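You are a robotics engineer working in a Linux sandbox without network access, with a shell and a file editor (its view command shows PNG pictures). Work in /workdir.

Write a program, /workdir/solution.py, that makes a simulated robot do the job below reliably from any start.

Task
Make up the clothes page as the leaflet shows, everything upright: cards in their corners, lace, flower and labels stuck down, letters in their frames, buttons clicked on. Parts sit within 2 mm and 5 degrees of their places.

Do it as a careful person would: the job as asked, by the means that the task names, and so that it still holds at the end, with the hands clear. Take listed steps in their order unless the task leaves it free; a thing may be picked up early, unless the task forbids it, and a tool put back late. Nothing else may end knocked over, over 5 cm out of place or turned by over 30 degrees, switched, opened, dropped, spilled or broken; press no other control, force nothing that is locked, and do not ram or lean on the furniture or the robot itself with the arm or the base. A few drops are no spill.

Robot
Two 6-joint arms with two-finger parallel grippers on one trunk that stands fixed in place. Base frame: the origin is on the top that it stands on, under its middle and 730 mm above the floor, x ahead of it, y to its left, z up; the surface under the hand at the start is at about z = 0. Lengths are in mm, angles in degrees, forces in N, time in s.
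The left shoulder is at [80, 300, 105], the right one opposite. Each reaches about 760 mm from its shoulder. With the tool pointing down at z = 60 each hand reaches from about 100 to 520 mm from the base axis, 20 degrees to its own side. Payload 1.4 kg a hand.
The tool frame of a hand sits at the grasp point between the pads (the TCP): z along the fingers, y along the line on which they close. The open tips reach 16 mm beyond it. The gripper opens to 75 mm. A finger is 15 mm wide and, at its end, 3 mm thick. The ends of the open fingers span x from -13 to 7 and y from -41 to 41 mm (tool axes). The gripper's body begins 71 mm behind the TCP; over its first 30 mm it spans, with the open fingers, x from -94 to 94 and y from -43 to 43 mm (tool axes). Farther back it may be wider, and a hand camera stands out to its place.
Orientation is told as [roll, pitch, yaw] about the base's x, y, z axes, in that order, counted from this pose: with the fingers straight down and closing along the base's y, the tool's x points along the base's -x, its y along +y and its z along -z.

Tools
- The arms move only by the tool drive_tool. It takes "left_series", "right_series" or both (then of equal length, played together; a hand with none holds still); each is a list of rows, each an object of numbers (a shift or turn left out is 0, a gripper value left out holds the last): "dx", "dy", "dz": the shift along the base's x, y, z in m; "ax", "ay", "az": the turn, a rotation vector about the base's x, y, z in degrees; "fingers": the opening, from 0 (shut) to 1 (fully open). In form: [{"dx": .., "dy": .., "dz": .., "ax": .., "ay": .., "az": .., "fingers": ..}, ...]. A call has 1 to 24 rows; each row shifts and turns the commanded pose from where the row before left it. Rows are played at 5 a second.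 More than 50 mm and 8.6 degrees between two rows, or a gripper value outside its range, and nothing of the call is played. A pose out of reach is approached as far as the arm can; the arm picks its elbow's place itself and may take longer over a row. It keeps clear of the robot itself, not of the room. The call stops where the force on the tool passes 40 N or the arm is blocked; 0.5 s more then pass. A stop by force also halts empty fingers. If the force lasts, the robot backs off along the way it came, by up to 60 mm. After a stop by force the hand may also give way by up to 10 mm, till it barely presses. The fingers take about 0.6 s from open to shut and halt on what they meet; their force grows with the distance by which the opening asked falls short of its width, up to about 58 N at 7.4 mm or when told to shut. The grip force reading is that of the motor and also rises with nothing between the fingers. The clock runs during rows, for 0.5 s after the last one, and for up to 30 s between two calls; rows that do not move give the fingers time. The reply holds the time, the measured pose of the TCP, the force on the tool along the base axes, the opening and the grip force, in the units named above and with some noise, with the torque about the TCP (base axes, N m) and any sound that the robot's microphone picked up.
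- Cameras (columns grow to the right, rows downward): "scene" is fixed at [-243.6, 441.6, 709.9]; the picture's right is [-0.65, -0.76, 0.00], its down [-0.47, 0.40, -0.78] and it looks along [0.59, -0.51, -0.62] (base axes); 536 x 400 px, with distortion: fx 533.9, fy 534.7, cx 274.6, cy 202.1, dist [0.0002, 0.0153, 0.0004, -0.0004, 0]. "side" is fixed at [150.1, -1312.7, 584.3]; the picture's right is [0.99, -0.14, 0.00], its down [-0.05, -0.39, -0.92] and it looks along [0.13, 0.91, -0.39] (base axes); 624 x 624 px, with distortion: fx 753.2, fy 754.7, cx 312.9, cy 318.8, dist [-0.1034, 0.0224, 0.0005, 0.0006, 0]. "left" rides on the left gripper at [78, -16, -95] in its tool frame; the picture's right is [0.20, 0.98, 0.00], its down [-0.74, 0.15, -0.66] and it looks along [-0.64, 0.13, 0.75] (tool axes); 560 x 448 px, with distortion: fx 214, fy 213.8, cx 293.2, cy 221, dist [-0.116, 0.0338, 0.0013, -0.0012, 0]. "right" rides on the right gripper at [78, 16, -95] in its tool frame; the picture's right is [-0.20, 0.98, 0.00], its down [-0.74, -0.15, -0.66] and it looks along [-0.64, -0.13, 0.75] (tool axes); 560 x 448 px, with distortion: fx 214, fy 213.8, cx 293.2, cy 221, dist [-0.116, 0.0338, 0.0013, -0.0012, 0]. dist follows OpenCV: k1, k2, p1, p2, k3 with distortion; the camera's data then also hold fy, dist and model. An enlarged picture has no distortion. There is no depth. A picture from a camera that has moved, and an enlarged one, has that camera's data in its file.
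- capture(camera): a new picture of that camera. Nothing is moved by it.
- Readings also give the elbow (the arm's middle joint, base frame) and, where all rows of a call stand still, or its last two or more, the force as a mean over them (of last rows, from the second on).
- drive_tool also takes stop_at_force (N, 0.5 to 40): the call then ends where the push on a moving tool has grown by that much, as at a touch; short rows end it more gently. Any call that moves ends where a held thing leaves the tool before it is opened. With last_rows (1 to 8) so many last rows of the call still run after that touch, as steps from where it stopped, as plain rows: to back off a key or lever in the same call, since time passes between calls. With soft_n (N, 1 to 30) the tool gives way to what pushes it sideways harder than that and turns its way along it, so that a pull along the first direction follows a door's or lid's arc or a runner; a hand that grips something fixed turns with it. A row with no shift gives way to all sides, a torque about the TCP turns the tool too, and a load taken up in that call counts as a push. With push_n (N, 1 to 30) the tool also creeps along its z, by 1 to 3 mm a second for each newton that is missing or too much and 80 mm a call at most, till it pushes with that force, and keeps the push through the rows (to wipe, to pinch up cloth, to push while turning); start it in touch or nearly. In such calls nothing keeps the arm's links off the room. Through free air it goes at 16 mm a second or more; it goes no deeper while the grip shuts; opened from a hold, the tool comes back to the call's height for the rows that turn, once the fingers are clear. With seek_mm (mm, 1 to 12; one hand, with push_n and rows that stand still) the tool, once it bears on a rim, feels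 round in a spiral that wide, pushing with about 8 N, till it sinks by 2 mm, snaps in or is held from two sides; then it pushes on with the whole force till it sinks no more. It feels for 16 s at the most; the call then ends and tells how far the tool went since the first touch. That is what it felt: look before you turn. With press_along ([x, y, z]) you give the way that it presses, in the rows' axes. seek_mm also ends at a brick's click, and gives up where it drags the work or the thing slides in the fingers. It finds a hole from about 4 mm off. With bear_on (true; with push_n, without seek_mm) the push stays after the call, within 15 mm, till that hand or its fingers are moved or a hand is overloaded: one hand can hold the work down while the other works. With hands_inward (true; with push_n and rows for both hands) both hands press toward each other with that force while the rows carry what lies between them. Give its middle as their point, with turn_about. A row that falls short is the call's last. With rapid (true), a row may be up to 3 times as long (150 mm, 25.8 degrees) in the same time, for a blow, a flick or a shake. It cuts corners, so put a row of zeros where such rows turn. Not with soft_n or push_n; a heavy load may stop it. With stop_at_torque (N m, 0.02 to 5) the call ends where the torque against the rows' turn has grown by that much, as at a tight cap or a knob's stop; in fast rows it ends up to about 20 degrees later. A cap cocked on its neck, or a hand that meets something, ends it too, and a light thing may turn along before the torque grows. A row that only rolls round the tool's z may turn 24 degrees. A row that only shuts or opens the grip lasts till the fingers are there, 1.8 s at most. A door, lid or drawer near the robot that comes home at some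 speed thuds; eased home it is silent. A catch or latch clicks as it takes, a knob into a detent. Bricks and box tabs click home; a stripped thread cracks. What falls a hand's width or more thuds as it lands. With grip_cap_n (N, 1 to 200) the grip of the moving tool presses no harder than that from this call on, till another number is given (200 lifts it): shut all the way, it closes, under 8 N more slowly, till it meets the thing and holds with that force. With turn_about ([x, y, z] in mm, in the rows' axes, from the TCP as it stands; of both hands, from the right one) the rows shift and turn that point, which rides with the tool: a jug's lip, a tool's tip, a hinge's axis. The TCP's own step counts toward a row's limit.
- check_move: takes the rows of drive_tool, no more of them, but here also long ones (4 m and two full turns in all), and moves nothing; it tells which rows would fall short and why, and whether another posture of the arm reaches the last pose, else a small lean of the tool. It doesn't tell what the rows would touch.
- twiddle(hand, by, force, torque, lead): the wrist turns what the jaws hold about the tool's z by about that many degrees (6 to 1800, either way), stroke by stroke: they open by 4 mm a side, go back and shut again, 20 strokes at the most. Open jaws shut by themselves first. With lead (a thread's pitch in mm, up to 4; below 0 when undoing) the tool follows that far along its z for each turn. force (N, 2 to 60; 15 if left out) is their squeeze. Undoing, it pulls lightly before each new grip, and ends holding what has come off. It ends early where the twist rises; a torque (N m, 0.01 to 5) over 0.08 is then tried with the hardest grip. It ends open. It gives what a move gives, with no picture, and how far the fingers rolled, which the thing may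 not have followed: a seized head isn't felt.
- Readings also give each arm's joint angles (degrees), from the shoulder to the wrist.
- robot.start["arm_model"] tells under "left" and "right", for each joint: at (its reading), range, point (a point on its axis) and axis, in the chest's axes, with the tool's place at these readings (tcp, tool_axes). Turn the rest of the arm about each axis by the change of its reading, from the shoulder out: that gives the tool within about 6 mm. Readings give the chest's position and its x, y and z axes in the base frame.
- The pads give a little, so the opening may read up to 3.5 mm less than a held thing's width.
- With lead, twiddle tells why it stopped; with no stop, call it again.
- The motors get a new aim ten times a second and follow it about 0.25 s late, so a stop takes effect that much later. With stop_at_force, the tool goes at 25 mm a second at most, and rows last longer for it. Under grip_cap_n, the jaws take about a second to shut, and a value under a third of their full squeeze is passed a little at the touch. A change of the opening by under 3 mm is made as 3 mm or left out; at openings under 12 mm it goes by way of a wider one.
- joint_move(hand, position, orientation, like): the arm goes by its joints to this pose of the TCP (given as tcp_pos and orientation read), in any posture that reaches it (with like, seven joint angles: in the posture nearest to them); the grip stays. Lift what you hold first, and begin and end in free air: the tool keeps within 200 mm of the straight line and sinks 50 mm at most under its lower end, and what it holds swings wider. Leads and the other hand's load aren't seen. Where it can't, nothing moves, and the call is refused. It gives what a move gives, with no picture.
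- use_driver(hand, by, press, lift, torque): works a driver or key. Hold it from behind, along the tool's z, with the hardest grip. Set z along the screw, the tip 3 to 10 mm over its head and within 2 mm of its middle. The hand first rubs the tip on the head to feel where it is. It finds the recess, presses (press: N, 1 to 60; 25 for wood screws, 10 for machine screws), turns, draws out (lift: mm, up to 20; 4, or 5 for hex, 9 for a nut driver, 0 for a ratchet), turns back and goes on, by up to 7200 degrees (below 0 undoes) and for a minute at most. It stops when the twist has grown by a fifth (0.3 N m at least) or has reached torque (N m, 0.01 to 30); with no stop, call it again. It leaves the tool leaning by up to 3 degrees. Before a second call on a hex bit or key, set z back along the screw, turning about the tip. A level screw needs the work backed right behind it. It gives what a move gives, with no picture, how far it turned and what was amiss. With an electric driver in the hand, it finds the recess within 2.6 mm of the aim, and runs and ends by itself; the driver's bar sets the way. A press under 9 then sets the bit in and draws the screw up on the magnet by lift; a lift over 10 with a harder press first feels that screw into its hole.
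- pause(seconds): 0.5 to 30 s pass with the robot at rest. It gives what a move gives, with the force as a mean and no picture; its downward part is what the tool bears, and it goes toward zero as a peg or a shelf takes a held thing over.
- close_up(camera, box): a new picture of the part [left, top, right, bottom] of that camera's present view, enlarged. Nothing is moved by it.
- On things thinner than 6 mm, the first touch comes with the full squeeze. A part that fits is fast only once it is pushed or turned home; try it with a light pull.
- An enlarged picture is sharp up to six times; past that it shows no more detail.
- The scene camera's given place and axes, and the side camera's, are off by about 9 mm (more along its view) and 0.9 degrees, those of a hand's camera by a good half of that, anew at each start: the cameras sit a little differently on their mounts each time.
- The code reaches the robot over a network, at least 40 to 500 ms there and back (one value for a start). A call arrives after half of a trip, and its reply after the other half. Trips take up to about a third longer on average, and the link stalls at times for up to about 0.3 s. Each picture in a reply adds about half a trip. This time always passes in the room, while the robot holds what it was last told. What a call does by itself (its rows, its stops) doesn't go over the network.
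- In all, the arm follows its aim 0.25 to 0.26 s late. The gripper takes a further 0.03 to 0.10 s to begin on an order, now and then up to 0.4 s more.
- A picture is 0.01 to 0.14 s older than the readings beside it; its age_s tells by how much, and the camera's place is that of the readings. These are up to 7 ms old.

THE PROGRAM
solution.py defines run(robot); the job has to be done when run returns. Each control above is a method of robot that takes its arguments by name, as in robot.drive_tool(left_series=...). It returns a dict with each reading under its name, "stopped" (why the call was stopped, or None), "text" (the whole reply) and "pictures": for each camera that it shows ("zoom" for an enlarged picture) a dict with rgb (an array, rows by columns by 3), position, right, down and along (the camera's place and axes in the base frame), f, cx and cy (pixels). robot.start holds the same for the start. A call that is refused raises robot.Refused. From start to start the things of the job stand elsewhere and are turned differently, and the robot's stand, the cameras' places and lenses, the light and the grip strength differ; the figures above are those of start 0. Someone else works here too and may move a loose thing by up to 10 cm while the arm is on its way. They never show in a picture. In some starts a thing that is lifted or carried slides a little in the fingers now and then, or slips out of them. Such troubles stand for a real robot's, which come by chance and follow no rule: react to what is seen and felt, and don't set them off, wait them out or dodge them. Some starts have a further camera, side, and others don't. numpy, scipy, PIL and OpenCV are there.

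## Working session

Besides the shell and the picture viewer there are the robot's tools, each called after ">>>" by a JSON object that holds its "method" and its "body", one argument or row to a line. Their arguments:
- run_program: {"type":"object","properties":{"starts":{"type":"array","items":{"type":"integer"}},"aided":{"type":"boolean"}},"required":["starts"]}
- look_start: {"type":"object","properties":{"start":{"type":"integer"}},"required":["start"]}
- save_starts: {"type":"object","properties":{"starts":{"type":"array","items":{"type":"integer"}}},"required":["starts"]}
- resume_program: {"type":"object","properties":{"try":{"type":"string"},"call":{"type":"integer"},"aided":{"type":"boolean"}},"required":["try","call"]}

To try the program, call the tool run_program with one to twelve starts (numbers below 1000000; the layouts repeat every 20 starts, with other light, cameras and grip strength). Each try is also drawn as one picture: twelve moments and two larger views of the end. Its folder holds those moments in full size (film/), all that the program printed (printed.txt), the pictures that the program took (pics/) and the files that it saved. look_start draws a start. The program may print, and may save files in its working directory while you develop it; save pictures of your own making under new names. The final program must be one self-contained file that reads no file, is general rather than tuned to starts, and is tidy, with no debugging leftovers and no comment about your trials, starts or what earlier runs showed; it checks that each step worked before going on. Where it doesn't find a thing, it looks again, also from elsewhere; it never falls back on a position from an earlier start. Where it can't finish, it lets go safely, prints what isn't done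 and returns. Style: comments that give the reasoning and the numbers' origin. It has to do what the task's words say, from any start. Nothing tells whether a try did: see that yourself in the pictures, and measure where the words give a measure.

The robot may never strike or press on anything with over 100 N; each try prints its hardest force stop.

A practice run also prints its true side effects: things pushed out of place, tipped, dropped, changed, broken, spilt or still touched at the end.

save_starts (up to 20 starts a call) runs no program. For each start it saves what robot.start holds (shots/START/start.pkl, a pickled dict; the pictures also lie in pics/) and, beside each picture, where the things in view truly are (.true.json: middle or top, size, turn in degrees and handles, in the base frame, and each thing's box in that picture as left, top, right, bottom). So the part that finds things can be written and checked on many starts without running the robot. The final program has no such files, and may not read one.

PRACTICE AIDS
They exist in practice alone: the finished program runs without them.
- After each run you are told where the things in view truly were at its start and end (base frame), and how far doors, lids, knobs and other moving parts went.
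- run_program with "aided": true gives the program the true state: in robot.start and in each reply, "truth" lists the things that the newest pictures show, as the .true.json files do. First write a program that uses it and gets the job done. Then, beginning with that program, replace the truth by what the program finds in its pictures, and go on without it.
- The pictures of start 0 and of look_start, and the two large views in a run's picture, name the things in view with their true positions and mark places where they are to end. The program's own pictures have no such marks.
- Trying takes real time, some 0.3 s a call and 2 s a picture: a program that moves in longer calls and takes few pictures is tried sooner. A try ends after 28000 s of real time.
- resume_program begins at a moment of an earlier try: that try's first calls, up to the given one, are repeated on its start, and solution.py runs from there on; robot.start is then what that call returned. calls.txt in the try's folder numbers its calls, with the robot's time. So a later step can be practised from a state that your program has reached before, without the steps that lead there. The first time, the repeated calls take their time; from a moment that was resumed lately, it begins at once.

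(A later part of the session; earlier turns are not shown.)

```bash
cd /workdir && cat src/40_room.py src/42_find.py src/45_fingers.py src/50_hand.py
```

```text
# ---------------------------------------------------------------------------------------------
# What the hand must keep clear of
# ---------------------------------------------------------------------------------------------

FULL_OPENING = 75
FINGER_FRONT, FINGER_BACK = 5.7, -6.5    # the flat end of a finger, along the hand's x


def finger(opening, heights):
    """Points on the finger at +y, at these heights over its end. It is a plate with one upright
    edge and one at 45 degrees, 3 mm thick at the end and 24 mm at the root."""
    return np.array([(x, opening / 2 + y, -h) for h in heights
                     for x in np.linspace(FINGER_BACK - h, FINGER_FRONT, 3)
                     for y in (0, np.interp(h, (0, 28, 66), (2.8, 8, 24)))])


def hull(opening):
    """Points on the outside of fingers, gripper body, camera and wrist, in the hand frame."""
    one = finger(opening, (0, 3, 6, 10, 15, 21, 28, 36, 46, 56, 66))
    body = itertools.product((-94, -60, -27, 6), np.linspace(-1, 1, 4) * max(45, opening / 2 + 24), (-72,))
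    camera = itertools.product((55, 105), (-40, 0, 40), (-88, -140))
    wrist = itertools.product((-100, -44, 12), (-50, 50), (-180,))
    return np.vstack([one, one * (1, -1, 1), *body, *camera, *wrist])


# Height maps of the work place have one cell to the millimetre.
MAP_LOW, MAP_HIGH = np.array([-600, -400]), np.array([640, 400])


def cells(points):
    return np.int32(np.clip(np.asarray(points)[..., :2], MAP_LOW, MAP_HIGH) - MAP_LOW + 0.5)


def under(heights, points):
    at = cells(points)
    return heights[at[..., 1], at[..., 0]]


def headroom(heights, frames, points):
    """For each frame, how far its points could sink before one touches."""
    frames = np.float32(frames).reshape(-1, 4, 4)
    placed = np.float32(points) @ frames[:, :3, :3].transpose(0, 2, 1) + frames[:, None, :3, 3]
    return (placed[..., 2] - under(heights, placed)).min(axis=1)


def grown(heights, margin):
    return cv2.dilate(heights, disc(margin))


class Room:
    """What is known of the work place."""

    def __init__(self, parts):
        self.parts = parts
        self.floor = np.full((MAP_HIGH - MAP_LOW + 1)[::-1], TABLE, np.float32)
        for areas, height in (([MAT_AREA], MAT), ([PAGE_AREA], 0), (STOPS, STOP_HEIGHT), (RIMS, RIM_HEIGHT),
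                              ([bar(stud, 2) for stud in STUDS], STUD_HEIGHT)):
            for low, high in areas:
                cv2.rectangle(self.floor, cells(low), cells(high), height, -1)
        self.fixed = self.floor.copy()
        self.clutter = self.floor.copy()
        self.table = sheet(MAP_LOW, MAP_HIGH, 2, TABLE)
        self.seen, self.bare = np.zeros((2, *self.table.shape[:2]), bool)

    def add(self, corners, height):
        """Enters a thing that stays where it is."""
        top = np.full_like(self.fixed, TABLE)
        cv2.fillConvexPoly(top, cv2.convexHull(cells(corners)), height)
        self.fixed = np.maximum(self.fixed, top)

    def note(self, view):
        """Enters as clutter whatever big patch of the table no picture has shown bare."""
        colours, seen = view.sample(self.table)
        seen &= norm(self.table - view.camera[:3, 3], axis=2) < 420
        self.seen |= seen
        self.bare |= opened(seen & is_bare(blur(colours, 0.7)), 2) > 0
        covered = opened(self.seen & ~self.bare & (self.floor[::2, ::2] == TABLE), 9)
        # Beside the mat that is a crumpled cloth; behind it, the leaflet, leaning back by 30 degrees.
        behind = (self.table[..., 1] > MAT_AREA[1][1]) & (abs(self.table[..., 0]) < MAT_AREA[1][0])
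        leaflet = np.maximum.accumulate(covered * behind * (self.table[..., 1] < MAT_AREA[1][1] + 50), axis=0)
        rise = np.where(behind, 1.8 * 2 * np.cumsum(leaflet, axis=0),
                        np.minimum(4 * 2 * cv2.distanceTransform(covered, cv2.DIST_L2, 3), 45))
        self.clutter = cv2.resize(np.float32(TABLE + rise), self.floor.shape[::-1])

    def heights(self, without=None):
        """The map with all known parts on it."""
        heights = self.floor.copy()
        known = [part.corners() for part in self.parts if part.pose is not None and part is not without]
        for corners in sorted(known, key=lambda points: points[:, 2].max()):
            cv2.fillConvexPoly(heights, cv2.convexHull(cells(corners)), corners[:, 2].max())
        return np.maximum(heights, np.maximum(self.fixed, self.clutter))


# ---------------------------------------------------------------------------------------------
# Finding parts
# ---------------------------------------------------------------------------------------------

MAT_TINT, TABLE_TINT = np.array([-0.21, -0.01]), np.array([0.07, -0.16])


def is_bare(colours):
    """Whether a colour is the mat's, the table's or a blend of the two."""
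    tints, span = tint_of(colours) - MAT_TINT, TABLE_TINT - MAT_TINT
    return norm(tints - np.clip(tints @ span / (span @ span), -0.1, 1.1)[..., None] * span, axis=-1) < 0.055


def opened(mask, radius):
    return cv2.morphologyEx(np.uint8(mask), cv2.MORPH_OPEN, disc(radius))


def candidates(view, room, spot):
    """Yields (part, point on a line of sight) where a wide picture may show a missing part.
    Parts that the caller finds meanwhile are left out from then on."""
    pitch = 1.5
    grid = sheet(spot[:2] - (220, 180), spot[:2] + (220, 180), pitch)
    colours, seen = view.sample(grid)
    colours = blur(colours, 0.7)
    eye = view.camera[:3, 3]
    usable = ((cv2.erode(np.uint8(seen), disc(10 / pitch), borderValue=0) > 0) & (unit(eye - grid)[..., 2] > 0.64)
              & (under(room.clutter, eye + (grid - eye) * (1 - TABLE / eye[2])) < TABLE + 25))

    def free():
        mask = np.zeros(seen.shape, np.uint8)
        for part in room.parts:
            if part.pose is not None and norm(part.pose[:3, 3] - spot) < 280:
                shadow = (view.on_level(view.project(part.corners()), 0) - grid[0, 0])[:, :2] / pitch
                cv2.fillConvexPoly(mask, cv2.convexHull(np.int32(np.clip(shadow, -999, 999))), 1)
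        return cv2.dilate(mask, disc(2)) == 0

    # Flat parts are islands on the mat; sides and stands add up to 20 mm to their size.
    things = seen & free() & (under(room.floor, grid) == MAT) & (likeness(colours, MAT_TINT) < 0.1)
    for outline in cv2.findContours(opened(things, 3), cv2.RETR_EXTERNAL, cv2.CHAIN_APPROX_SIMPLE)[0]:
        middle, sides, _ = cv2.minAreaRect(outline)
        x, y = np.clip(np.int32(middle), 0, np.subtract(seen.shape[::-1], 1))
        island = cv2.erode(cv2.fillPoly(np.zeros(seen.shape, np.uint8), [outline], 1), disc(2)) > 0
        extras = {part: np.sort(sides)[::-1] * pitch - part.size[:2] for part in room.parts if part.is_flat}
        fitting = [part for part, extra in extras.items() if -4 < extra.min() and extra.max() < 20]
        for part in sorted(fitting, key=lambda part: colour_gap(part, colours[island]))[:2]:
            if part.pose is None and (usable & free())[y, x]:
                yield part, grid[y, x]

    # The others are spots of their own tint, outside any card that isn't known yet.
    usable &= opened(things, 19 / pitch) == 0
    missing = {tuple(part.tint): part for part in room.parts if part.pose is None and not part.is_flat}
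    spots = []
    for part in missing.values():
        like = np.float32(likeness(colours, part.tint) * (seen & free()))
        strength = blur(like, 4 / pitch) - blur(like, 12 / pitch)
        peaks = usable & (strength == cv2.dilate(strength, disc(9))) & (strength > 0.3)
        spots += [(strength[y, x], y, x, tuple(part.tint)) for y, x in np.argwhere(peaks)]
    for _, y, x, tint in sorted(spots, reverse=True)[:16]:
        part = next((part for part in room.parts if part.pose is None and tuple(part.tint) == tint), None)
        if part and free()[y, x]:
            yield part, grid[y, x]


def colour_gap(part, colours):
    """How unlike a part these colours are on average; shade counts little."""
    mean = colours.reshape(-1, 3).mean(axis=0)
    return np.hypot(norm(tint_of(mean) - part.tint), 0.2 * (mean.mean() - part.shade))


def face_points(part, share):
    """A grid on the middle of a part's top."""
    half = part.size[:2] / 2 * share
    return sheet(-half, half, half.min() / 6, part.size[2] / 2).reshape(-1, 3)


def foot_of(part, frame):
    return part.corners(frame)[:, 2].min()


def lies(part, leaning):
    """Turns in which a part may lie, one for each way that it can look."""
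    if part.is_flat:
        # Until its print is known, a part counts as laid out for the reader, give or take 90 degrees.
        limit = 180 if len(part.marks) else 90
        tips = [rot(*(tip * way), 0) for tip in (8, 20) for way in circle(4)] if leaning else [np.eye(3)]
        return [rot(0, 0, yaw) @ tip for yaw in range(-limit, limit, 3) for tip in tips]
    tips = (15, 30, 45, 60, 75) if leaning else (0, 90)
    return [rot(0, 0, yaw) @ rot(tip, 0, 0) for tip in tips
            for yaw in range(0, {0: 1 if part.shape.is_round else 90, 90: 180}.get(tip, 360), 6 + 4 * leaning)]


def recognise(view, room, part, point, reach):
    """The pose of a part that lies somewhere within `reach` of a line of sight, or None."""
    pixel = view.project(point)
    levels = {float(under(room.floor, view.on_level(pixel, height))[0]) for height in (8, TABLE)}
    levels |= {STAND} if part.on_stand else set()
    plain = part if part.kind != "tile" else part.unlettered()
    best, quality = None, 0.0
    for leaning in (False, True):
        frames = [pose(view.on_level(pixel, level - foot_of(part, pose(axes=axes)))[0], axes)
                  for level in levels for axes in lies(part, leaning)]
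        for score, frame in search_shape(view, plain, frames, reach)[:5]:
            frame, share = fit_shape(view, plain, frame, loosely(part, 3, 10 if leaning else 0.3))
            # A leaning pose has more ways to fit, so it has to fit clearly better.
            if score * share > quality * (1.15 if leaning else 1):
                best, quality = frame, score * share
        if not 0.15 < quality < 0.55:
            break
    if quality < 0.3 or not has_colour_of(view, room, part, best):
        return None
    return set_down(view, plain, best)


def has_colour_of(view, room, part, frame):
    """Whether what fills this outline is in full view, and more like this part than like another."""
    if part.is_flat:
        points = face_points(part, 0.9)
    else:
        edges, roles = part.shape.edges(apply(inverse(frame), view.camera[:3, 3]))
        points = (edges[:, 0] - 1.5 * edges[:, 2])[roles == OUTLINE]
    colours, seen = view.sample(apply(frame, points))
    shown = seen & view.reaches(apply(frame, points))
    rivals = [other for other in room.parts if other.kind == part.kind or not (part.is_flat or other.is_flat)]
    return (seen.mean() > 0.85 and shown.mean() > 0.3
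            and colour_gap(part, colours[shown]) <= min(colour_gap(other, colours[shown]) for other in rivals))


def loosely(part, height, tilt):
    """Ties for a fit. Of the flower only the pearl is fitted, which tells no turn and no distance."""
    return firmness([5, 5, 0.05, 0.01, 0.01, 0.01] if part.kind == "flower" else [5, 5, height, tilt, tilt, 8])


def set_down(view, part, frame):
    """Size tells distance only to a few millimetres, so the part is slid along the line of
    sight onto the nearest thing that can bear it."""
    foot = foot_of(part, frame)
    levels = np.unique(under(view.relief, frame[:3, 3] + sheet((-6, -6), (6, 6), 3)))
    rise = min(levels - foot, key=abs)
    if part.on_stand and (abs(STAND - foot) < 5 or part.kind == "flower"):
        rise = STAND - foot
    elif abs(rise) > 5:
        return frame
    sight = view.camera[:3, 3] - frame[:3, 3]
    return fit_shape(view, part, moved(frame, sight * rise / sight[2]), loosely(part, 0.1, 0.3))[0]


def track(view, part, frame, stiffness, turns, reach=6):
    """A part's pose near a known one, perhaps turned by one of `turns`; None if it isn't there."""
    frames = [moved(frame, np.r_[0, 0, 0, turn]) for turn in turns]
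    score, nearest = search_shape(view, part, frames, reach)[0]
    found, share = fit_shape(view, part, nearest, stiffness, frame)
    return found if score > 0.2 and share > 0.5 else None


def find_top(view, part):
    """Turns the pose of a tile or button within its outline to suit the face that shows.
    Gives False if no face shows well enough to tell."""
    frame = part.pose if view.facing(part.pose) > 0 else part.pose @ pose(axes=rot(180, 0, 0))
    points = apply(frame, face_points(part, 0.6 if part.kind == "tile" else 0.42))
    colours, seen = view.sample(points)
    seen &= view.reaches(points)
    if view.facing(frame) < 0.25 or seen.mean() < 0.6:
        return False
    dark, middle, light = np.percentile(colours[seen].mean(axis=1), (6, 50, 94))
    if part.kind == "tile":
        lettered = read_letter(view, part, frame)
        if lettered is None and light - dark > 0.35:
            return False
        underside, frame = lettered is None, frame if lettered is None else lettered
    else:
        underside = middle - dark > 0.25      # the socket is a dark hole
    part.pose = frame @ pose(axes=rot(180 * underside, 0, 0))
    return True


def hide_gripper(view, fingertips, opening):
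    """Marks the pixels that show the camera's own gripper."""
    pieces = [finger(opening, heights) * (1, side, 1) for side in (1, -1) for heights in ((0.6, 28), (28, 66, 80))]
    half = max(48, opening / 2 + 25)
    pieces.append(np.array(list(itertools.product((-94, 8), (-half, 0, half), (-68, -125)))))
    for piece in pieces:
        pixels = view.project(apply(view.camera @ fingertips, piece))
        cv2.fillConvexPoly(view.clear, cv2.convexHull(np.int32(pixels)), 0)
    view.clear = cv2.erode(view.clear, disc(2 + view.focal[0] / 300), borderValue=0)


def measure_fingertips(view, fingertips, opening):
    """Corrects the hand frame in the camera by the dark fingertips in front of the light page."""
    # Seen from the camera, each rounded end peaks 1.8 mm out from its pad and 1.2 mm up.
    peaks = np.array([(FINGER_FRONT, side * (opening / 2 + 1.8), -1.2) for side in (1, -1)])
    window = sheet((-5, -5), (5, 5), 0.05)[..., [2, 0, 1]]
    found = []
    for peak in peaks:
        pixels = view.project(apply(view.camera @ fingertips, peak + window))
        grey = blur(view.at(view.rgb, pixels)[..., 1], 2)
        rows, columns = np.nonzero(cv2.threshold(grey, 0, 1, cv2.THRESH_BINARY_INV | cv2.THRESH_OTSU)[1])
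        if not len(rows) or not 30 < rows.max() < 170:
            return fingertips
        found.append(pixels[rows.max(), int(columns[rows > rows.max() - 10].mean())])
    return robust_fit(lambda hand: (view.project(apply(view.camera @ hand, peaks)) - found).ravel(),
                      fingertips, np.diag(np.array([1, 1, 1, 0.4, 0.4, 0.4]) ** -2), 0.8, rounds=12)


def page_white(view):
    """The colour that this camera gives to the page where it is well lit."""
    pixels = view.project(DOTS + (DOT_PITCH / 2, 0, 0))
    values = view.at(view.rgb, pixels)[view.at(view.clear, pixels) > 0].astype(np.float32) + BLACK
    return np.median(values[values[:, 1] >= np.median(values[:, 1])], axis=0)


# ---------------------------------------------------------------------------------------------
# One arm with its gripper and camera
# ---------------------------------------------------------------------------------------------

# The motors hold like springs of 80 N m/rad (arm) and 10 N m/rad (wrist); here in N mm/degree^2.
STIFFNESS = np.array([80, 80, 80, 10, 10, 10]) * 1000 * DEGREE ** 2
SHOULDER = np.eye(6)[1]


def pointing(place, yaw, tilt=0.0, lean=0.0):
    """Hand pose. At yaw 0 the jaws close along X and the camera looks on from -Y; a positive
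    tilt lowers the camera's side."""
    down = np.array([[0, -1, 0], [-1, 0, 0], [0, 0, -1.0]])
    return pose(place, rot(0, 0, yaw) @ rot(0, lean, 0) @ rot(tilt, 0, 0) @ down)


class Hand:
    def __init__(self, robot, side, room):
        self.robot, self.side, self.room = robot, side, room
        self.outward = 1 if side == "right" else -1
        self.model = ArmModel(robot.start, side)
        self.lens = View(robot.start["pictures"][side], np.eye(4))
        self.read(robot.start)
        self.aim = self.angles.copy()
        self.lag = np.zeros(6)
        self.load = np.zeros((0, 3))

    def read(self, reply):
        rough = np.array(reply[self.side + "_joint angles"])[JOINTS]
        exact = self.model.solve(self.model.told, read_pose(reply, self.side), rough)
        self.angles = rough if exact is None else exact
        self.opening = reply[self.side + "_gripper_width"]
        self.reply = reply

    def drive(self, path, opening=None, **options):
        """Leads the motors' aim through these angles, one row each."""
        rows, last = [], self.model.told(self.aim)[0]
        for angles in path:
            tool = self.model.told(angles)[0]
            step = gap(last, tool)
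            count = int(max(norm(step[:3]) / 49, norm(step[3:]) / 8.5)) + 1
            values = np.r_[step[:3] / 1000, step[3:]] / count
            rows += [dict(zip(("dx", "dy", "dz", "ax", "ay", "az"), values.tolist())) for _ in range(count)]
            last = tool
        if opening is not None:
            rows[0]["fingers"] = float(np.clip(opening / FULL_OPENING, 0, 1))
        self.aim = np.array(path[-1])
        for first in range(0, len(rows), 24):
            self.read(self.robot.drive_tool(**{self.side + "_series": rows[first:first + 24]}, **options))

    def travel(self, goal, opening=None):
        """Goes to a pose in free air, by the joints, lifted at the shoulder over what is in the way."""
        end = self.model.postures(goal)[0]
        step = gap(self.model.hand(self.aim)[0], goal)
        count = int(max(norm(step[:3]) / 35, np.abs(end - self.aim).max() / 7.5, norm(step[3:]) / 7.5)) + 2
        path = np.linspace(self.aim, end, 3 * count + 1)
        hands, slopes = zip(*map(self.model.hand, path))
        points = np.vstack([hull(max(self.opening, opening or 0)), self.load])
        short = np.clip(14 - self.room.headroom(self.room.heights(10), hands, points), 0, 80)
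        lift = np.minimum(np.maximum.accumulate(short), np.maximum.accumulate(short[::-1])[::-1])
        lift = maximum_filter1d(lift, 7) / np.array(slopes)[:, 2, 1]
        path = list((path + np.outer(lift, SHOULDER))[::3])
        self.drive(path[:int(lift[0] < -1)] + path + [end] * 2, opening)

    def look(self, box=None, learn=True):
        if box is None:
            self.shown = self.robot.capture(camera=self.side); picture = self.shown["pictures"][self.side]
        else:
            self.shown = self.robot.close_up(camera=self.side, box=[int(b) for b in box]); picture = self.shown["pictures"]["zoom"]
        tool = camera_pose(picture) @ inverse(self.model.mount)
        self.angles = self.model.solve(self.model.told, tool, self.angles)
        camera, slopes = self.model.camera(self.angles)
        view = View(picture, camera)
        if not self.model.sightings:
            view.dots = 99 * find_page(view)
        else:
            doubt = self.model.scatter(slopes) + slopes @ self.model.doubt @ slopes.T
            if len(self.model.sightings) < 5:
                find_page(view)
            view.dots = fit_dots(view, find_dots(view, 104), np.linalg.inv(doubt))
        view.miss = gap(camera, view.camera)
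        if learn and view.dots > 30:
            self.model.learn(self.angles, view.camera)
        return view

    def box(self, points, margin=8):
        """The zoom box that shows these points of the room."""
        pixels = self.lens.project(points, self.model.camera(self.angles)[0])
        low, high = pixels.min(axis=0) - margin, pixels.max(axis=0) + margin
        half = self.lens.size / 2 * np.clip(((high - low) / self.lens.size).max(), 1 / 6, 0.7)
        middle = np.clip((low + high) / 2, half, self.lens.size - half)
        return np.r_[middle - half, middle + half]

    def vantage(self, spot, height, yaw, freedom=30):
        """The best hand pose that can be had for looking down on a spot, past the fingers, from
        about this height and side; None if there is none."""
        turns = list(itertools.product(np.arange(-freedom, freedom + 1, 15), (-10, 0, 10, 20, 30, 40)))
        shifts = list(itertools.product((0.15, 0.35, 0.55, 0.8, 1.1), (0, -25, 25, 50)))
        eye = inverse(self.model.fingertips)[:3, 3]
        hands, costs = [], []
        for turn, tilt in turns:
            axes = pointing(spot, yaw + turn, tilt)[:3, :3]
            ahead = rot(0, 0, yaw + turn)[:, 1]
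            for slant, extra in shifts:
                if 2 < np.degrees(np.arctan(slant)) - tilt < 24:
                    hands.append(pose(spot + (height + extra) * (UP - slant * ahead) - axes @ eye, axes))
                    costs.append(abs(turn) / 4 + abs(tilt) / 2 + 40 * abs(slant - 0.35) + abs(extra) / 2)
        room = self.room.headroom(self.room.heights(8), hands, np.vstack([hull(self.opening), self.load]))
        costs = np.where((self.model.spare(hands) > 3) & (room > 15), costs, np.inf)
        return hands[costs.argmin()] if np.isfinite(costs.min()) else None

    def calibrate(self):
        out = self.outward
        for x, y, z, yaw, tilt, lean in ((50, -40, 80, 10, 0, 0), (20, -50, 65, 0, 0, 0), (70, -20, 65, 50, 10, 8),
                                         (60, 0, 50, 95, 25, 0), (50, 20, 50, 135, 0, -8), (30, 0, 40, 90, -10, 0),
                                         (20, -20, 40, 40, 25, -10), (10, -30, 50, -40, -5, 10),
                                         (0, -10, 50, -55, 20, 0), (0, 0, 35, 0, 25, 0)):
            goal = pointing((out * x, y, z), out * yaw, tilt, out * lean)
            nearer = [moved(goal, (out * 8 * k, -6 * k, 0)) for k in range(25)]
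            reached = self.model.spare(nearer) > 4
            if reached.any():
                self.travel(nearer[reached.argmax()], 12)
                self.look([130, 20, 460, 284])

    def park(self):
        foot = apply(self.model.stand(), self.model.points[0])
        self.travel(pointing((foot[0] + self.outward * 150, foot[1] + 150, 120), -self.outward * 45, 15))
```

```bash
cd /workdir && cat dev/lib.py dev/guard.py dev/shim0.py dev/e8.py dev/e7.py dev/buttons.py; cat /tmp/a.py /tmp/b.py
```

```text
import os
os.environ['OMP_NUM_THREADS']=os.environ['OPENBLAS_NUM_THREADS']='1'
import sys, glob, pickle, time, json; sys.path[:0]=['/workdir/dev','/workdir']
for f in sorted(glob.glob('/workdir/src/*.py')): exec(compile(open(f).read(),f,'exec'))
from mont import mont
for f in glob.glob('/workdir/v/a.png'): os.remove(f)
from vis0 import grid as gridlab, save, load
np.set_printoptions(precision=2, suppress=True, linewidth=170)
def start(i): return pickle.load(open(f'/workdir/shots/{i}/start.pkl','rb'))
def orth(v,F,x0,x1,y0,y1,res,step=None,lab=1,gain=1):
    o=cv2.remap(v.rgb,np.float32(v.project(apply(F,sheet((x0,y0),(x1,y1),res)[::-1]))),None,cv2.INTER_CUBIC)
    o=np.clip(o*float(gain),0,255).astype(np.uint8)
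    return gridlab(o,x0,y1,res,step,lab) if step else o
def M(ims,cols,out='a.png',scale=1.0): mont([np.ascontiguousarray(i[...,::-1]) for i in ims],cols,'/workdir/v/'+out,scale)
def views7():
    log=load('007_start0'); S=start(0); E=pickle.load(open('/workdir/dev/err0.pkl','rb')); V={}; models={}
    for s in E: models[s]=ArmModel(S,s); models[s].errors=E[s]
    for k,e in enumerate(log):
        if e['kind']!='pic': continue
        m=models[e['side']]; q=m.solve(m.told,camera_pose(e['pic'])@inverse(m.mount),e['q']); c,sl=m.camera(q); v=View(e['pic'],c)
        v.n=fit_dots(v,find_dots(v,104),np.linalg.inv(m.scatter(sl))); v.e=e; V[k]=v
        if e['tag']=='n': last=v
        elif not v.n and last.n: v.camera=last.camera
    return V,models
def getview(e):
    v=View.__new__(View); v.__dict__.update(e['view']); v.rgb=cv2.imdecode(v.rgb,1); v.clear=np.ones(v.rgb.shape[:2],np.uint8); v.e=e; v.relief=FLOOR; return v
FLOOR=Room([]).floor
S10=(1,2,6,7,9,12,14,16,18)
def pics(run,*t): return [getview(e) for e in load(run) if e['kind']=='pic' and tuple(e['tag'][:len(t)])==t]
def truth(s):
    T=pickle.load(open(f'/workdir/runs/010_start{s}/start.pkl','rb'))['truth']; Y=[t for t in T if t['name']=='style card'][0]['centre'][1]-205
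    return [dict(t,p=np.array([Y-t['centre'][1],t['centre'][0]-336.5,t['centre'][2]-22.])) for t in T]
def prepared(run):
    V=pics(run); W={}; Tp={}
    for side in ('left','right'):
        mine=[v for v in V if v.e['side']==side]
        t=[v for v in mine if v.e['tag']==('tips',)][0]; Tp[side]=measure_fingertips(t,t.e['tips'],t.e['w'])
        for v in mine: v.tips=Tp[side]; hide_gripper(v,Tp[side],v.e['w'])
        w=np.median([page_white(v) for v in mine if v.e['tag']==('cal',) and v.dots],axis=0)
        for v in mine: v.white=w
    return V
NAMES='outfit floral style brands lace flower grey red black C L O T H E S'.split()
def draw(v,part,F,crop=True,txt='',size=240,gain=1.3):
    i=np.clip(v.rgb*float(gain),0,255).astype(np.uint8); p,r=part.edges(apply(inverse(F),v.camera[:3,3])); px=v.project(apply(F,p[:,0]))
    c=(px.max(0)+px.min(0))/2; h=(px.max(0)-px.min(0)).max()*.65; k=size/2/h
    i=cv2.warpAffine(i,np.array([[k,0,size/2-k*c[0]],[0,k,size/2-k*c[1]]]),(size,size))
    for q,b in zip((px-c)*k+size/2,r): i[int(round(q[1])),int(round(q[0]))]=((255,255,0),(0,255,255),(0,0,255))[b]
    cv2.putText(i,txt,(2,12),0,.42,(255,255,255),1); return i
def cached():
    f='/tmp/v10.pkl'
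    if not os.path.exists(f): pickle.dump({s:[(v.tips,v.white) for v in prepared(f'010_start{s}')] for s in S10},open(f,'wb'))
    C=pickle.load(open(f,'rb'))
    for s in S10:
        V=pics(f'010_start{s}')
        for v,(t,w) in zip(V,C[s]):
            v.tips,v.white=t,w
            if v.e['tag'][0]!='cal': hide_gripper(v,t,v.e['w'])
        yield s,V,truth(s)

import threading as _th, time as _time, os as _os, sys as _sys, faulthandler as _fh
_BEAT=[_time.process_time()]; _T0=_time.time(); _LIMIT=[3300]; _ONKILL=[]
def _watch():
    while True:
        _th.Event().wait(5)
        if _time.process_time()-_BEAT[0]>90 or _time.time()-_T0>_LIMIT[0]:
            print('WATCHDOG',round(_time.time()-_T0),flush=True)
            try:
                import traceback
                for f in _sys._current_frames().values(): print(''.join(traceback.format_stack(f)[-4:]),flush=True)
                for f in _ONKILL: f()
            finally: _os._exit(1)
_th.Thread(target=_watch,daemon=True).start()

import pickle, time
np.set_printoptions(precision=2, suppress=True, linewidth=170)
LOG=[]; SEEN={}
_drive=Hand.drive; _look=Hand.look
def drive(s,path,opening=None,**o):
    _drive(s,path,opening,**o); r=s.reply; _BEAT[0]=time.process_time()
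    LOG.append(dict(kind='move',side=s.side,aim=s.aim.copy(),q=s.angles.copy(),tag=TAG[0],reply={k:v for k,v in dict(r).items() if k!='pictures'}))
def look(s,*a,**k):
    v=_look(s,*a,**k); _BEAT[0]=time.process_time()
    d=dict(v.__dict__); d.pop('clear'); d['rgb']=cv2.imencode('.jpg',v.rgb,[1,97,cv2.IMWRITE_JPEG_SAMPLING_FACTOR,cv2.IMWRITE_JPEG_SAMPLING_FACTOR_444])[1]
    LOG.append(dict(kind='pic',side=s.side,aim=s.aim.copy(),q=s.angles.copy(),tag=TAG[0],view=d,w=s.opening,errors=s.model.errors.copy(),tips=s.model.fingertips.copy(),truth=s.shown.get('truth')))
    for t in s.shown.get('truth') or []: SEEN[(t['name'],tuple(t['centre']))]=t
    return v
Hand.drive=drive; Hand.look=look; TAG=['cal']
def tag(*a): TAG[0]=a
def run(robot):
    try: job(robot)
    finally: pickle.dump(LOG,open('log.pkl','wb')); pickle.dump(dict(robot.start),open('start.pkl','wb'))
_ONKILL.append(lambda: pickle.dump(LOG,open('log.pkl','wb')))
_LIMIT[0]=1500
def job(robot):
    Y=[t for t in robot.start['truth'] if t['name']=='style card'][0]['centre'][1]-205
    def P(c): return np.array([Y-c[1],c[0]-338,c[2]-21.0])
    room=Room([]); G=sheet(room.LOW,room.HIGH,1)
    room.clutter=np.float32(np.maximum(room.clutter,np.where(abs(G[...,0])<260,(G[...,1]-190)*1.8-21,-21))); room.clutter[G[...,0]>450]=30
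    room.clutter=np.maximum(room.clutter,12); del G
    L,R=Hand(robot,'left',room),Hand(robot,'right',room)
    things=[(t['name'],P(t['centre']),max(t['size'])) for t in robot.start['truth']]
    L.park()
    for h,o in ((R,1),(L,-1)):
        tag('cal'); h.calibrate(); m=h.model
        m.fingertips=inverse(m.mount@moved(np.eye(4),m.errors[14:]))@pose((0,0,16))
        tag('tips'); h.travel(pointing((-14+o*43,-72,27),0),38); h.look([240,155,360,251])
        spots=np.array([(o*x,y,-3.) for x,y in ((100,140),(130,-10),(130,-150),(360,-150),(360,0),(330,150))])
        for k,s in enumerate(spots):
            g=h.vantage(s,210,o*(10 if k<3 else -5))
            if g is None: print('no vantage',s); continue
            tag('survey',k); h.travel(g,12); h.look()
            for i,(n,c,d) in enumerate(things):
                if o*c[0]>0 and norm(spots-c,axis=1).argmin()==k:
                    tag('far',i); h.look(h.box(c+np.c_[SIGNS*(d/2+6),np.zeros(4)]),learn=False)
        for i,(n,c,d) in sorted(enumerate(things),key=lambda t:-abs(t[1][1][0])):
            if o*c[0]>0:
                g=h.vantage(c,135,(o*70 if i<6 else 0 if i<9 else 45*(i%3-1)),45)
                if g is None: print('no vantage',n,c); continue
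                tag('near',i); h.travel(g,min(75,d+14)); h.look(h.box(c+np.c_[SIGNS*(d/2+6),np.zeros(4)]),learn=False)
        if h is R:
            for x in (330,200):
                tag('buttons',x); g=h.vantage(np.array([x,-140,-10.]),160,70,45)
                if g is not None:
                    h.travel(g,12)
                    for b in ([60,0,310,200],[270,0,520,200]): h.look(b,learn=False)
            tag('leaf'); h.travel(h.vantage(np.array([130,130,0.]),200,0),75); h.look([225,150,385,278],learn=False)
        tag('park'); h.park()
    print('cpu',round(time.process_time()),'wall',round(time.time()-_T0))
def job(robot):
    Y=[t for t in robot.start['truth'] if t['name']=='style card'][0]['centre'][1]-205
    def P(c): return np.array([Y-c[1],c[0]-338,c[2]-21.0])
    L,R=Hand(robot,'left'),Hand(robot,'right')
    def reach(h,goal):
        sh=apply(h.model.stand(),h.model.points[0])
        while h.model.spare(goal)[0]<4:
            d=sh[:2]-goal[:2,3]; goal=moved(goal,np.r_[8*d/norm(d)*(1 if norm(d)>220 else -1),0])
        return goal
    def park(h):
        sh=apply(h.model.stand(),h.model.points[0]); o=1 if h is R else -1
        h.travel(pointing((sh[0]+o*170,sh[1]+170,110),-o*45))
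    park(L)
    for h,o in ((R,1),(L,-1)):
        tag('cal'); h.calibrate(); m=h.model
        m.fingertips=inverse(m.mount@moved(np.eye(4),m.errors[14:]))@pose((0,0,16))
        tag('tips'); h.travel(pointing((-14,-68,22),0)); h.look([215,135,385,271])
        for x,y,yaw,tilt in ((120,120,10,10),(130,20,10,0),(130,-120,10,-5),(360,-110,-10,-5),(360,20,-10,0),(360,130,-10,10)):
            tag('survey'); h.travel(reach(h,pointing((o*x,y,100),o*yaw,tilt)),15); h.look(learn=False); h.look([100,0,480,304])
        if h is R:
            tag('leaf'); h.travel(reach(h,pointing((130,100,100),0,15)),75); h.look([215,150,385,286],learn=False)
        park(h)
    buttons=[P(t['centre']) for t in SEEN.values() if 'snap' in t['name'] or 'button' in t['name']]
    print({t['name'] for t in SEEN.values()},len(buttons))
    BOX=[190,90,410,266]
    def where(h): return h.look(BOX).camera@h.model.fingertips
    def servo(h,goal,tol=0.6,ztol=0.7):
        for k in range(5):
            h.settle(goal); e=gap(h.model.hand(h.angles)[0],goal)
            if norm(e[:2])<tol and abs(e[2])<ztol: break
        return where(h)
    def touch(h):
        J=h.model.hand(h.angles)[1]
        for k in range(6):
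            q=h.aim+np.eye(6)[1]*(-3)/J[2,1]; h.drive([(q+h.aim)/2]+[q]*3)
            if h.reply[h.side+'_mean force'][2]>1.5: break
        return h.aim.copy()
    def snd(h): return [l for l in h.reply['text'].split('\n') if not l.startswith(('left','right','chest','t:'))]+[h.reply['stopped'] or '']
    def pp(h,name,a,b,thick,width,yaw,tilt,force,press,clear=1.2,pull=0,yaw0=None):
        up=clear-thick/2+5.7*abs(np.sin(tilt*DEGREE))
        A=pointing(np.add(a,(0,0,up)),yaw if yaw0 is None else yaw0,tilt); B=pointing(np.add(b,(0,0,up)),yaw,tilt)
        if h.model.spare([A,B,raised(A,35),raised(B,35)]).min()<1: print(name,'unreachable'); return
        tag(name,'hover'); h.travel(raised(A,50)); h.travel(raised(A,30),min(75,width+20)); where(h)
        tag(name,'at'); h.settle(raised(A,8)); H=servo(h,A,1.0)
        off=inverse(A)@H
        tag(name,'shut'); h.grip(0,force); where(h); w=h.opening; gf=h.reply[h.side+'_gripper_force']
        tag(name,'lift'); h.travel(raised(A,40)); where(h)
        tag(name,'over'); h.travel(raised(B,35)); s=snd(h); where(h)
        tag(name,'near'); h.settle(raised(B@off,10)); servo(h,raised(B@off,2 if pull and name[:3]!='but' else 5.5))
        tag(name,'touch'); q=touch(h); H=where(h); out=[name,'w',w,gf,h.opening,s,'touch',gap(B@off,H)[:3]]
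        for F in press:
            tag(name,'press',F); f=h.press(q,F); out+=['| F',round(f,1),round(gap(B@off,h.model.hand(h.angles)[0])[2],1)]+[x for x in snd(h) if x]
            if pull:
                tag(name,'pull',F); f=h.press(q,-pull); H=where(h); out+=['pull',round(f,1),round(gap(B@off,H)[2],1)]+[x for x in snd(h) if x]
                h.press(q,0)
        h.press(q,0)
        tag(name,'open'); h.grip(width+7); where(h)
        tag(name,'done'); h.travel(raised(B,35)); where(h)
        print(*out)
    for name,a,b,tilt in (('outfit',(-205,115),(-57,26),20),('floral',(-330,15),(29,26),28),('style',(-205,15),(-57,-54),0),('brands',(-330,115),(29,-54),20)):
        pp(L,name,(*a,6.5),(*b,2.5),5,57,-90,tilt,12,[5])
    pp(L,'lace',(-310,-80,6),(29,26,7),4,20,-90,28,15,[0,8],pull=8)
    pp(L,'flower',(-195,-80,12),(11,26,17),16,27,-90,25,12,[0,8],clear=6,pull=8)
    park(L)
    for name,x,y,pr,pl in (('grey',260,-37,[0,3,6,10],8),('red',345,-54,[10],14),('black',175,-71,[10],22)):
        pp(R,name,(x,0,7),(21,y,8),6,40,0,0 if Y<-40 else 15,25,pr,pull=pl)
    for k,(c,y) in enumerate(zip(buttons[:2],(46,-74))):
        pp(R,'button%d'%k,c,(86,y,5),10,16,45,0,50,[4,8,12,17,23,30],clear=2,pull=0,yaw0=0)
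BUT={1:[(221,-84),(342,-61),(206,-152),(339,-165)],2:[(139,-40),(231,-121),(365,-113),(359,-164)],6:[(218,-82),(266,-52),(189,-167),(346,-150)],7:[(140,-115),(182,-106),(285,-126),(332,-115)],
9:[(10,-122),(251,-59),(346,-57),(199,-153)],12:[(193,-45),(334,-72),(94,-161),(317,-146)],14:[(130,-24),(247,-127),(198,-171),(315,-171)],16:[(223,-106),(383,-25),(328,-168),(-25,-171)],18:[(136,-61),(287,-71),(383,-41),(192,-173)]}
exec(open('/workdir/dev/lib.py').read()); from buttons import BUT
ims=[]; bad=[]
for s,V,T in cached():
    P=kit(); room=Room(P); out=[]; t0=time.time()
    for v in V:
        if v.e['tag'][0]!='survey': continue
        o=1 if v.e['side']=='right' else -1; x,y=((100,140),(130,-10),(130,-150),(360,-150),(360,0),(330,150))[v.e['tag'][1]]; spot=np.array([o*x,y,0.])
        room.note(v)
        Z=[z for z in V if z.e['tag'][0]=='far' and norm(z.camera[:3,3]-v.camera[:3,3])<5]
        for p,pt in candidates(v,room,spot):
            z=[z for z in Z if np.abs(z.project(pt)/z.size-.5).max()<.1]
            if not z: out.append(f'{p.name[-1] if p.tumbles else p.name[:4]}?({pt[0]:.0f},{pt[1]:.0f})' if p.kind!='button' else ''); continue
            z=z[0]; z.relief=room.heights(p); p.pose=recognise(z,room,p,pt,12 if p.is_flat else 8); tr=T[z.e['tag'][1]]
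            if p.pose is None: out.append(f'{p.name}:REJ({tr["name"]})'); bad.append(cv2.resize(z.rgb,(240,240))); continue
            k=find_top(z,p) if p.tumbles else True
            e=p.pose[:3,3]-tr['p']; tilt=np.degrees(np.arccos(p.pose[2,2].clip(-1,1)))
            if norm(e)>3.5 or abs(tilt-tr['tilt'])>4 or not k: out.append(f'{p.name}:{e.round()} t{tilt:.0f}/{tr["tilt"]} {k}'); bad.append(draw(z,p,p.pose,txt=f'{s} {p.name}'))
    print(s,round(time.time()-t0),[p.name for p in P if p.pose is None and p.kind!='button'],*[o for o in out if o])
    h=room.heights()[::-2,::2]; ims.append(cv2.applyColorMap(np.uint8(np.clip((h+22)*3,0,255)),cv2.COLORMAP_TURBO)[...,::-1])
M([cv2.resize(i,(372,240)) for i in ims[:4]]+bad,4)
exec(open('/workdir/dev/lib.py').read()); from buttons import BUT
import collections; R=collections.defaultdict(list); ims=[]
src=open('/workdir/src/42_find.py').read().replace("    if quality < 0.3 or","    Q[0]=quality\n    if quality < 0.3 or").replace("    rivals = [","    Q[1]=np.r_[tint_of(colours[shown].mean(0)),colours[shown].mean()]\n    rivals = ["); exec(src); Q=[0,0]
for s,V,T in cached():
    P=kit(); room=Room(P)
    for v in V:
        t=v.e['tag']
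        if t[0]=='buttons':
            for b in BUT[s]:
                pt=np.array([*b,-5.]); p=P[-1]
                if np.abs(v.project(pt)/v.size-.5).max()<.42:
                    p.pose=recognise(v,room,p,pt,8); R['button'].append(np.r_[Q[0],Q[1]])
                    if p.pose is None: print('rej',s,b,Q); continue
                    k=find_top(v,p)
                    if p.pose[2,2]<.99 or not k or b[1]<-140: ims.append(draw(v,p,p.pose,txt=f'{s} q{Q[0]:.2f} z{p.pose[2,3]:.1f} {p.pose[2,2]:.2f} {k}'))
        if t[0] not in('near','far'): continue
        tr=T[t[1]]; c=[p for p in P if np.abs(np.sort(p.size)-np.sort(tr['size'])).max()<1.5 and (p.kind!='card' or p.name==tr['name'])]
        col,ok=v.sample(tr['p']+np.c_[SIGNS*(6,4),np.ones(4)*2]); p=min(c or P[9:16],key=lambda p:colour_gap(p,np.median(col,0)))
        p.pose=recognise(v,room,p,tr['p'],8)
        if p.pose is None: print('rej',s,t[0],p.name,Q); ims.append(cv2.resize(v.rgb,(240,240))); continue
        R[p.name].append(np.r_[Q[0],Q[1]]); k=find_top(v,p) if p.tumbles else True
        e=p.pose[:3,3]-tr['p']; tilt=np.degrees(np.arccos(p.pose[2,2].clip(-1,1)))
        if norm(e)>4.5 or abs(e[2])>1.5 or abs(tilt-tr['tilt'])>4 or not k or 0<tr['tilt']<90: ims.append(draw(v,p,p.pose,txt=f'{s} q{Q[0]:.2f} {e.round()} t{tilt:.0f}/{tr["tilt"]} {k}'))
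for k in sorted(R): a=np.array(R[k]); print(k.ljust(14),len(a),np.sort(a[:,0])[:3],a[:,1:].mean(0),a[:,1:].std(0))
M(ims,7)
```

```bash
cd /workdir && ls runs/009_start0 runs/009_start0/film && cat runs/009_start0/printed.txt | head -30 && sed -n '/def settle/,/def calibrate/p' runs/009_start0/solution.py
```

```text
runs/009_start0:
calls.txt
film
film.png
log.pkl
pics
printed.txt
solution.py
start.pkl

runs/009_start0/film:
00_0s.png
01_24s.png
02_51s.png
03_79s.png
04_103s.png
05_131s.png
06_166s.png
07_209s.png
08_260s.png
09_342s.png
10_427s.png
11_514s.png
solution.py:398: RuntimeWarning: invalid value encountered in divide
  shoulder = np.angle(span / (upper + fore * np.exp(1j * elbow)))
{'clothing label', 'letter tile', 'outfit card', 'brands card', 'style card', 'lace trim', 'peach flower', 'floral card'} 0
outfit w 56.2 12.4 56.2 [''] touch [-1.04 -1.43  3.37] | F 6.4 1.9
floral w 56.2 12.6 56.2 [''] touch [ 0.41 -1.11 -0.31] | F 7.1 -1.6
style w 56.6 13.1 56.6 [''] touch [-1.29 -1.14  1.2 ] | F 6.7 -1.5
brands w 56.2 13.4 56.2 [''] touch [ 0.72 -0.34 -0.92] | F 7.5 -2.0
lace w 19.0 14.0 19.0 [''] touch [-0.53 -1.29  0.05] | F 1.3 -0.1 pull -0.5 12.5 | F 10.0 0.4 pull -0.6 9.3
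flower w 25.8 11.3 25.8 [''] touch [-0.78 -0.86  1.7 ] | F 2.0 1.2 pull -0.7 11.2 | F 8.7 -2.7 pull -0.5 5.6
grey w 39.1 22.1 39.1 [''] touch [-0.2  -1.89  0.68] | F 2.4 -0.1 pull -0.5 4.7 | F 6.0 -0.4 pull -0.6 2.1 | F 7.7 -0.8 pull -0.4 1.3 | F 12.2 -1.6 pull -0.5 3.5
red w 39.1 22.0 39.1 [''] touch [-1.09 -1.97 -0.55] | F 11.9 -2.7 pull -0.8 8.1
black w 39.1 22.0 39.1 [''] touch [-1.52  0.2   4.21] | F 15.8 1.1 pull -0.8 16.1
    def settle(self, goal, opening=None):
        angles = self.model.solve(self.model.hand, goal, self.angles)
        slopes = self.model.hand(angles)[1]
        back = np.array([1.1, -1.7, -1.3, 0, 0, 1.5])
        back[3:5] = -np.linalg.solve(slopes[:2, 3:5], slopes[:2] @ back)
        self.drive([angles - self.droop + back * f for f in (1, 1, 0.7, 0.45, 0.25, 0.1, 0, 0, 0)], opening)
        self.droop += 0.75 * (self.angles - angles)

    def press(self, base, force, rows=3):
        slopes = self.model.hand(self.angles)[1]
        goal = base - force * slopes[2] / STIFFNESS
        self.drive(list(np.linspace(self.aim, goal, rows + 1)[1:]) + [goal] * 3)
        return self.reply[self.side + "_mean force"][2]

    def grip(self, opening, force=None):
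        self.drive([self.aim] * (5 if force else 1), opening, **({"grip_cap_n": force} if force else {}))

    def calibrate(self):
```

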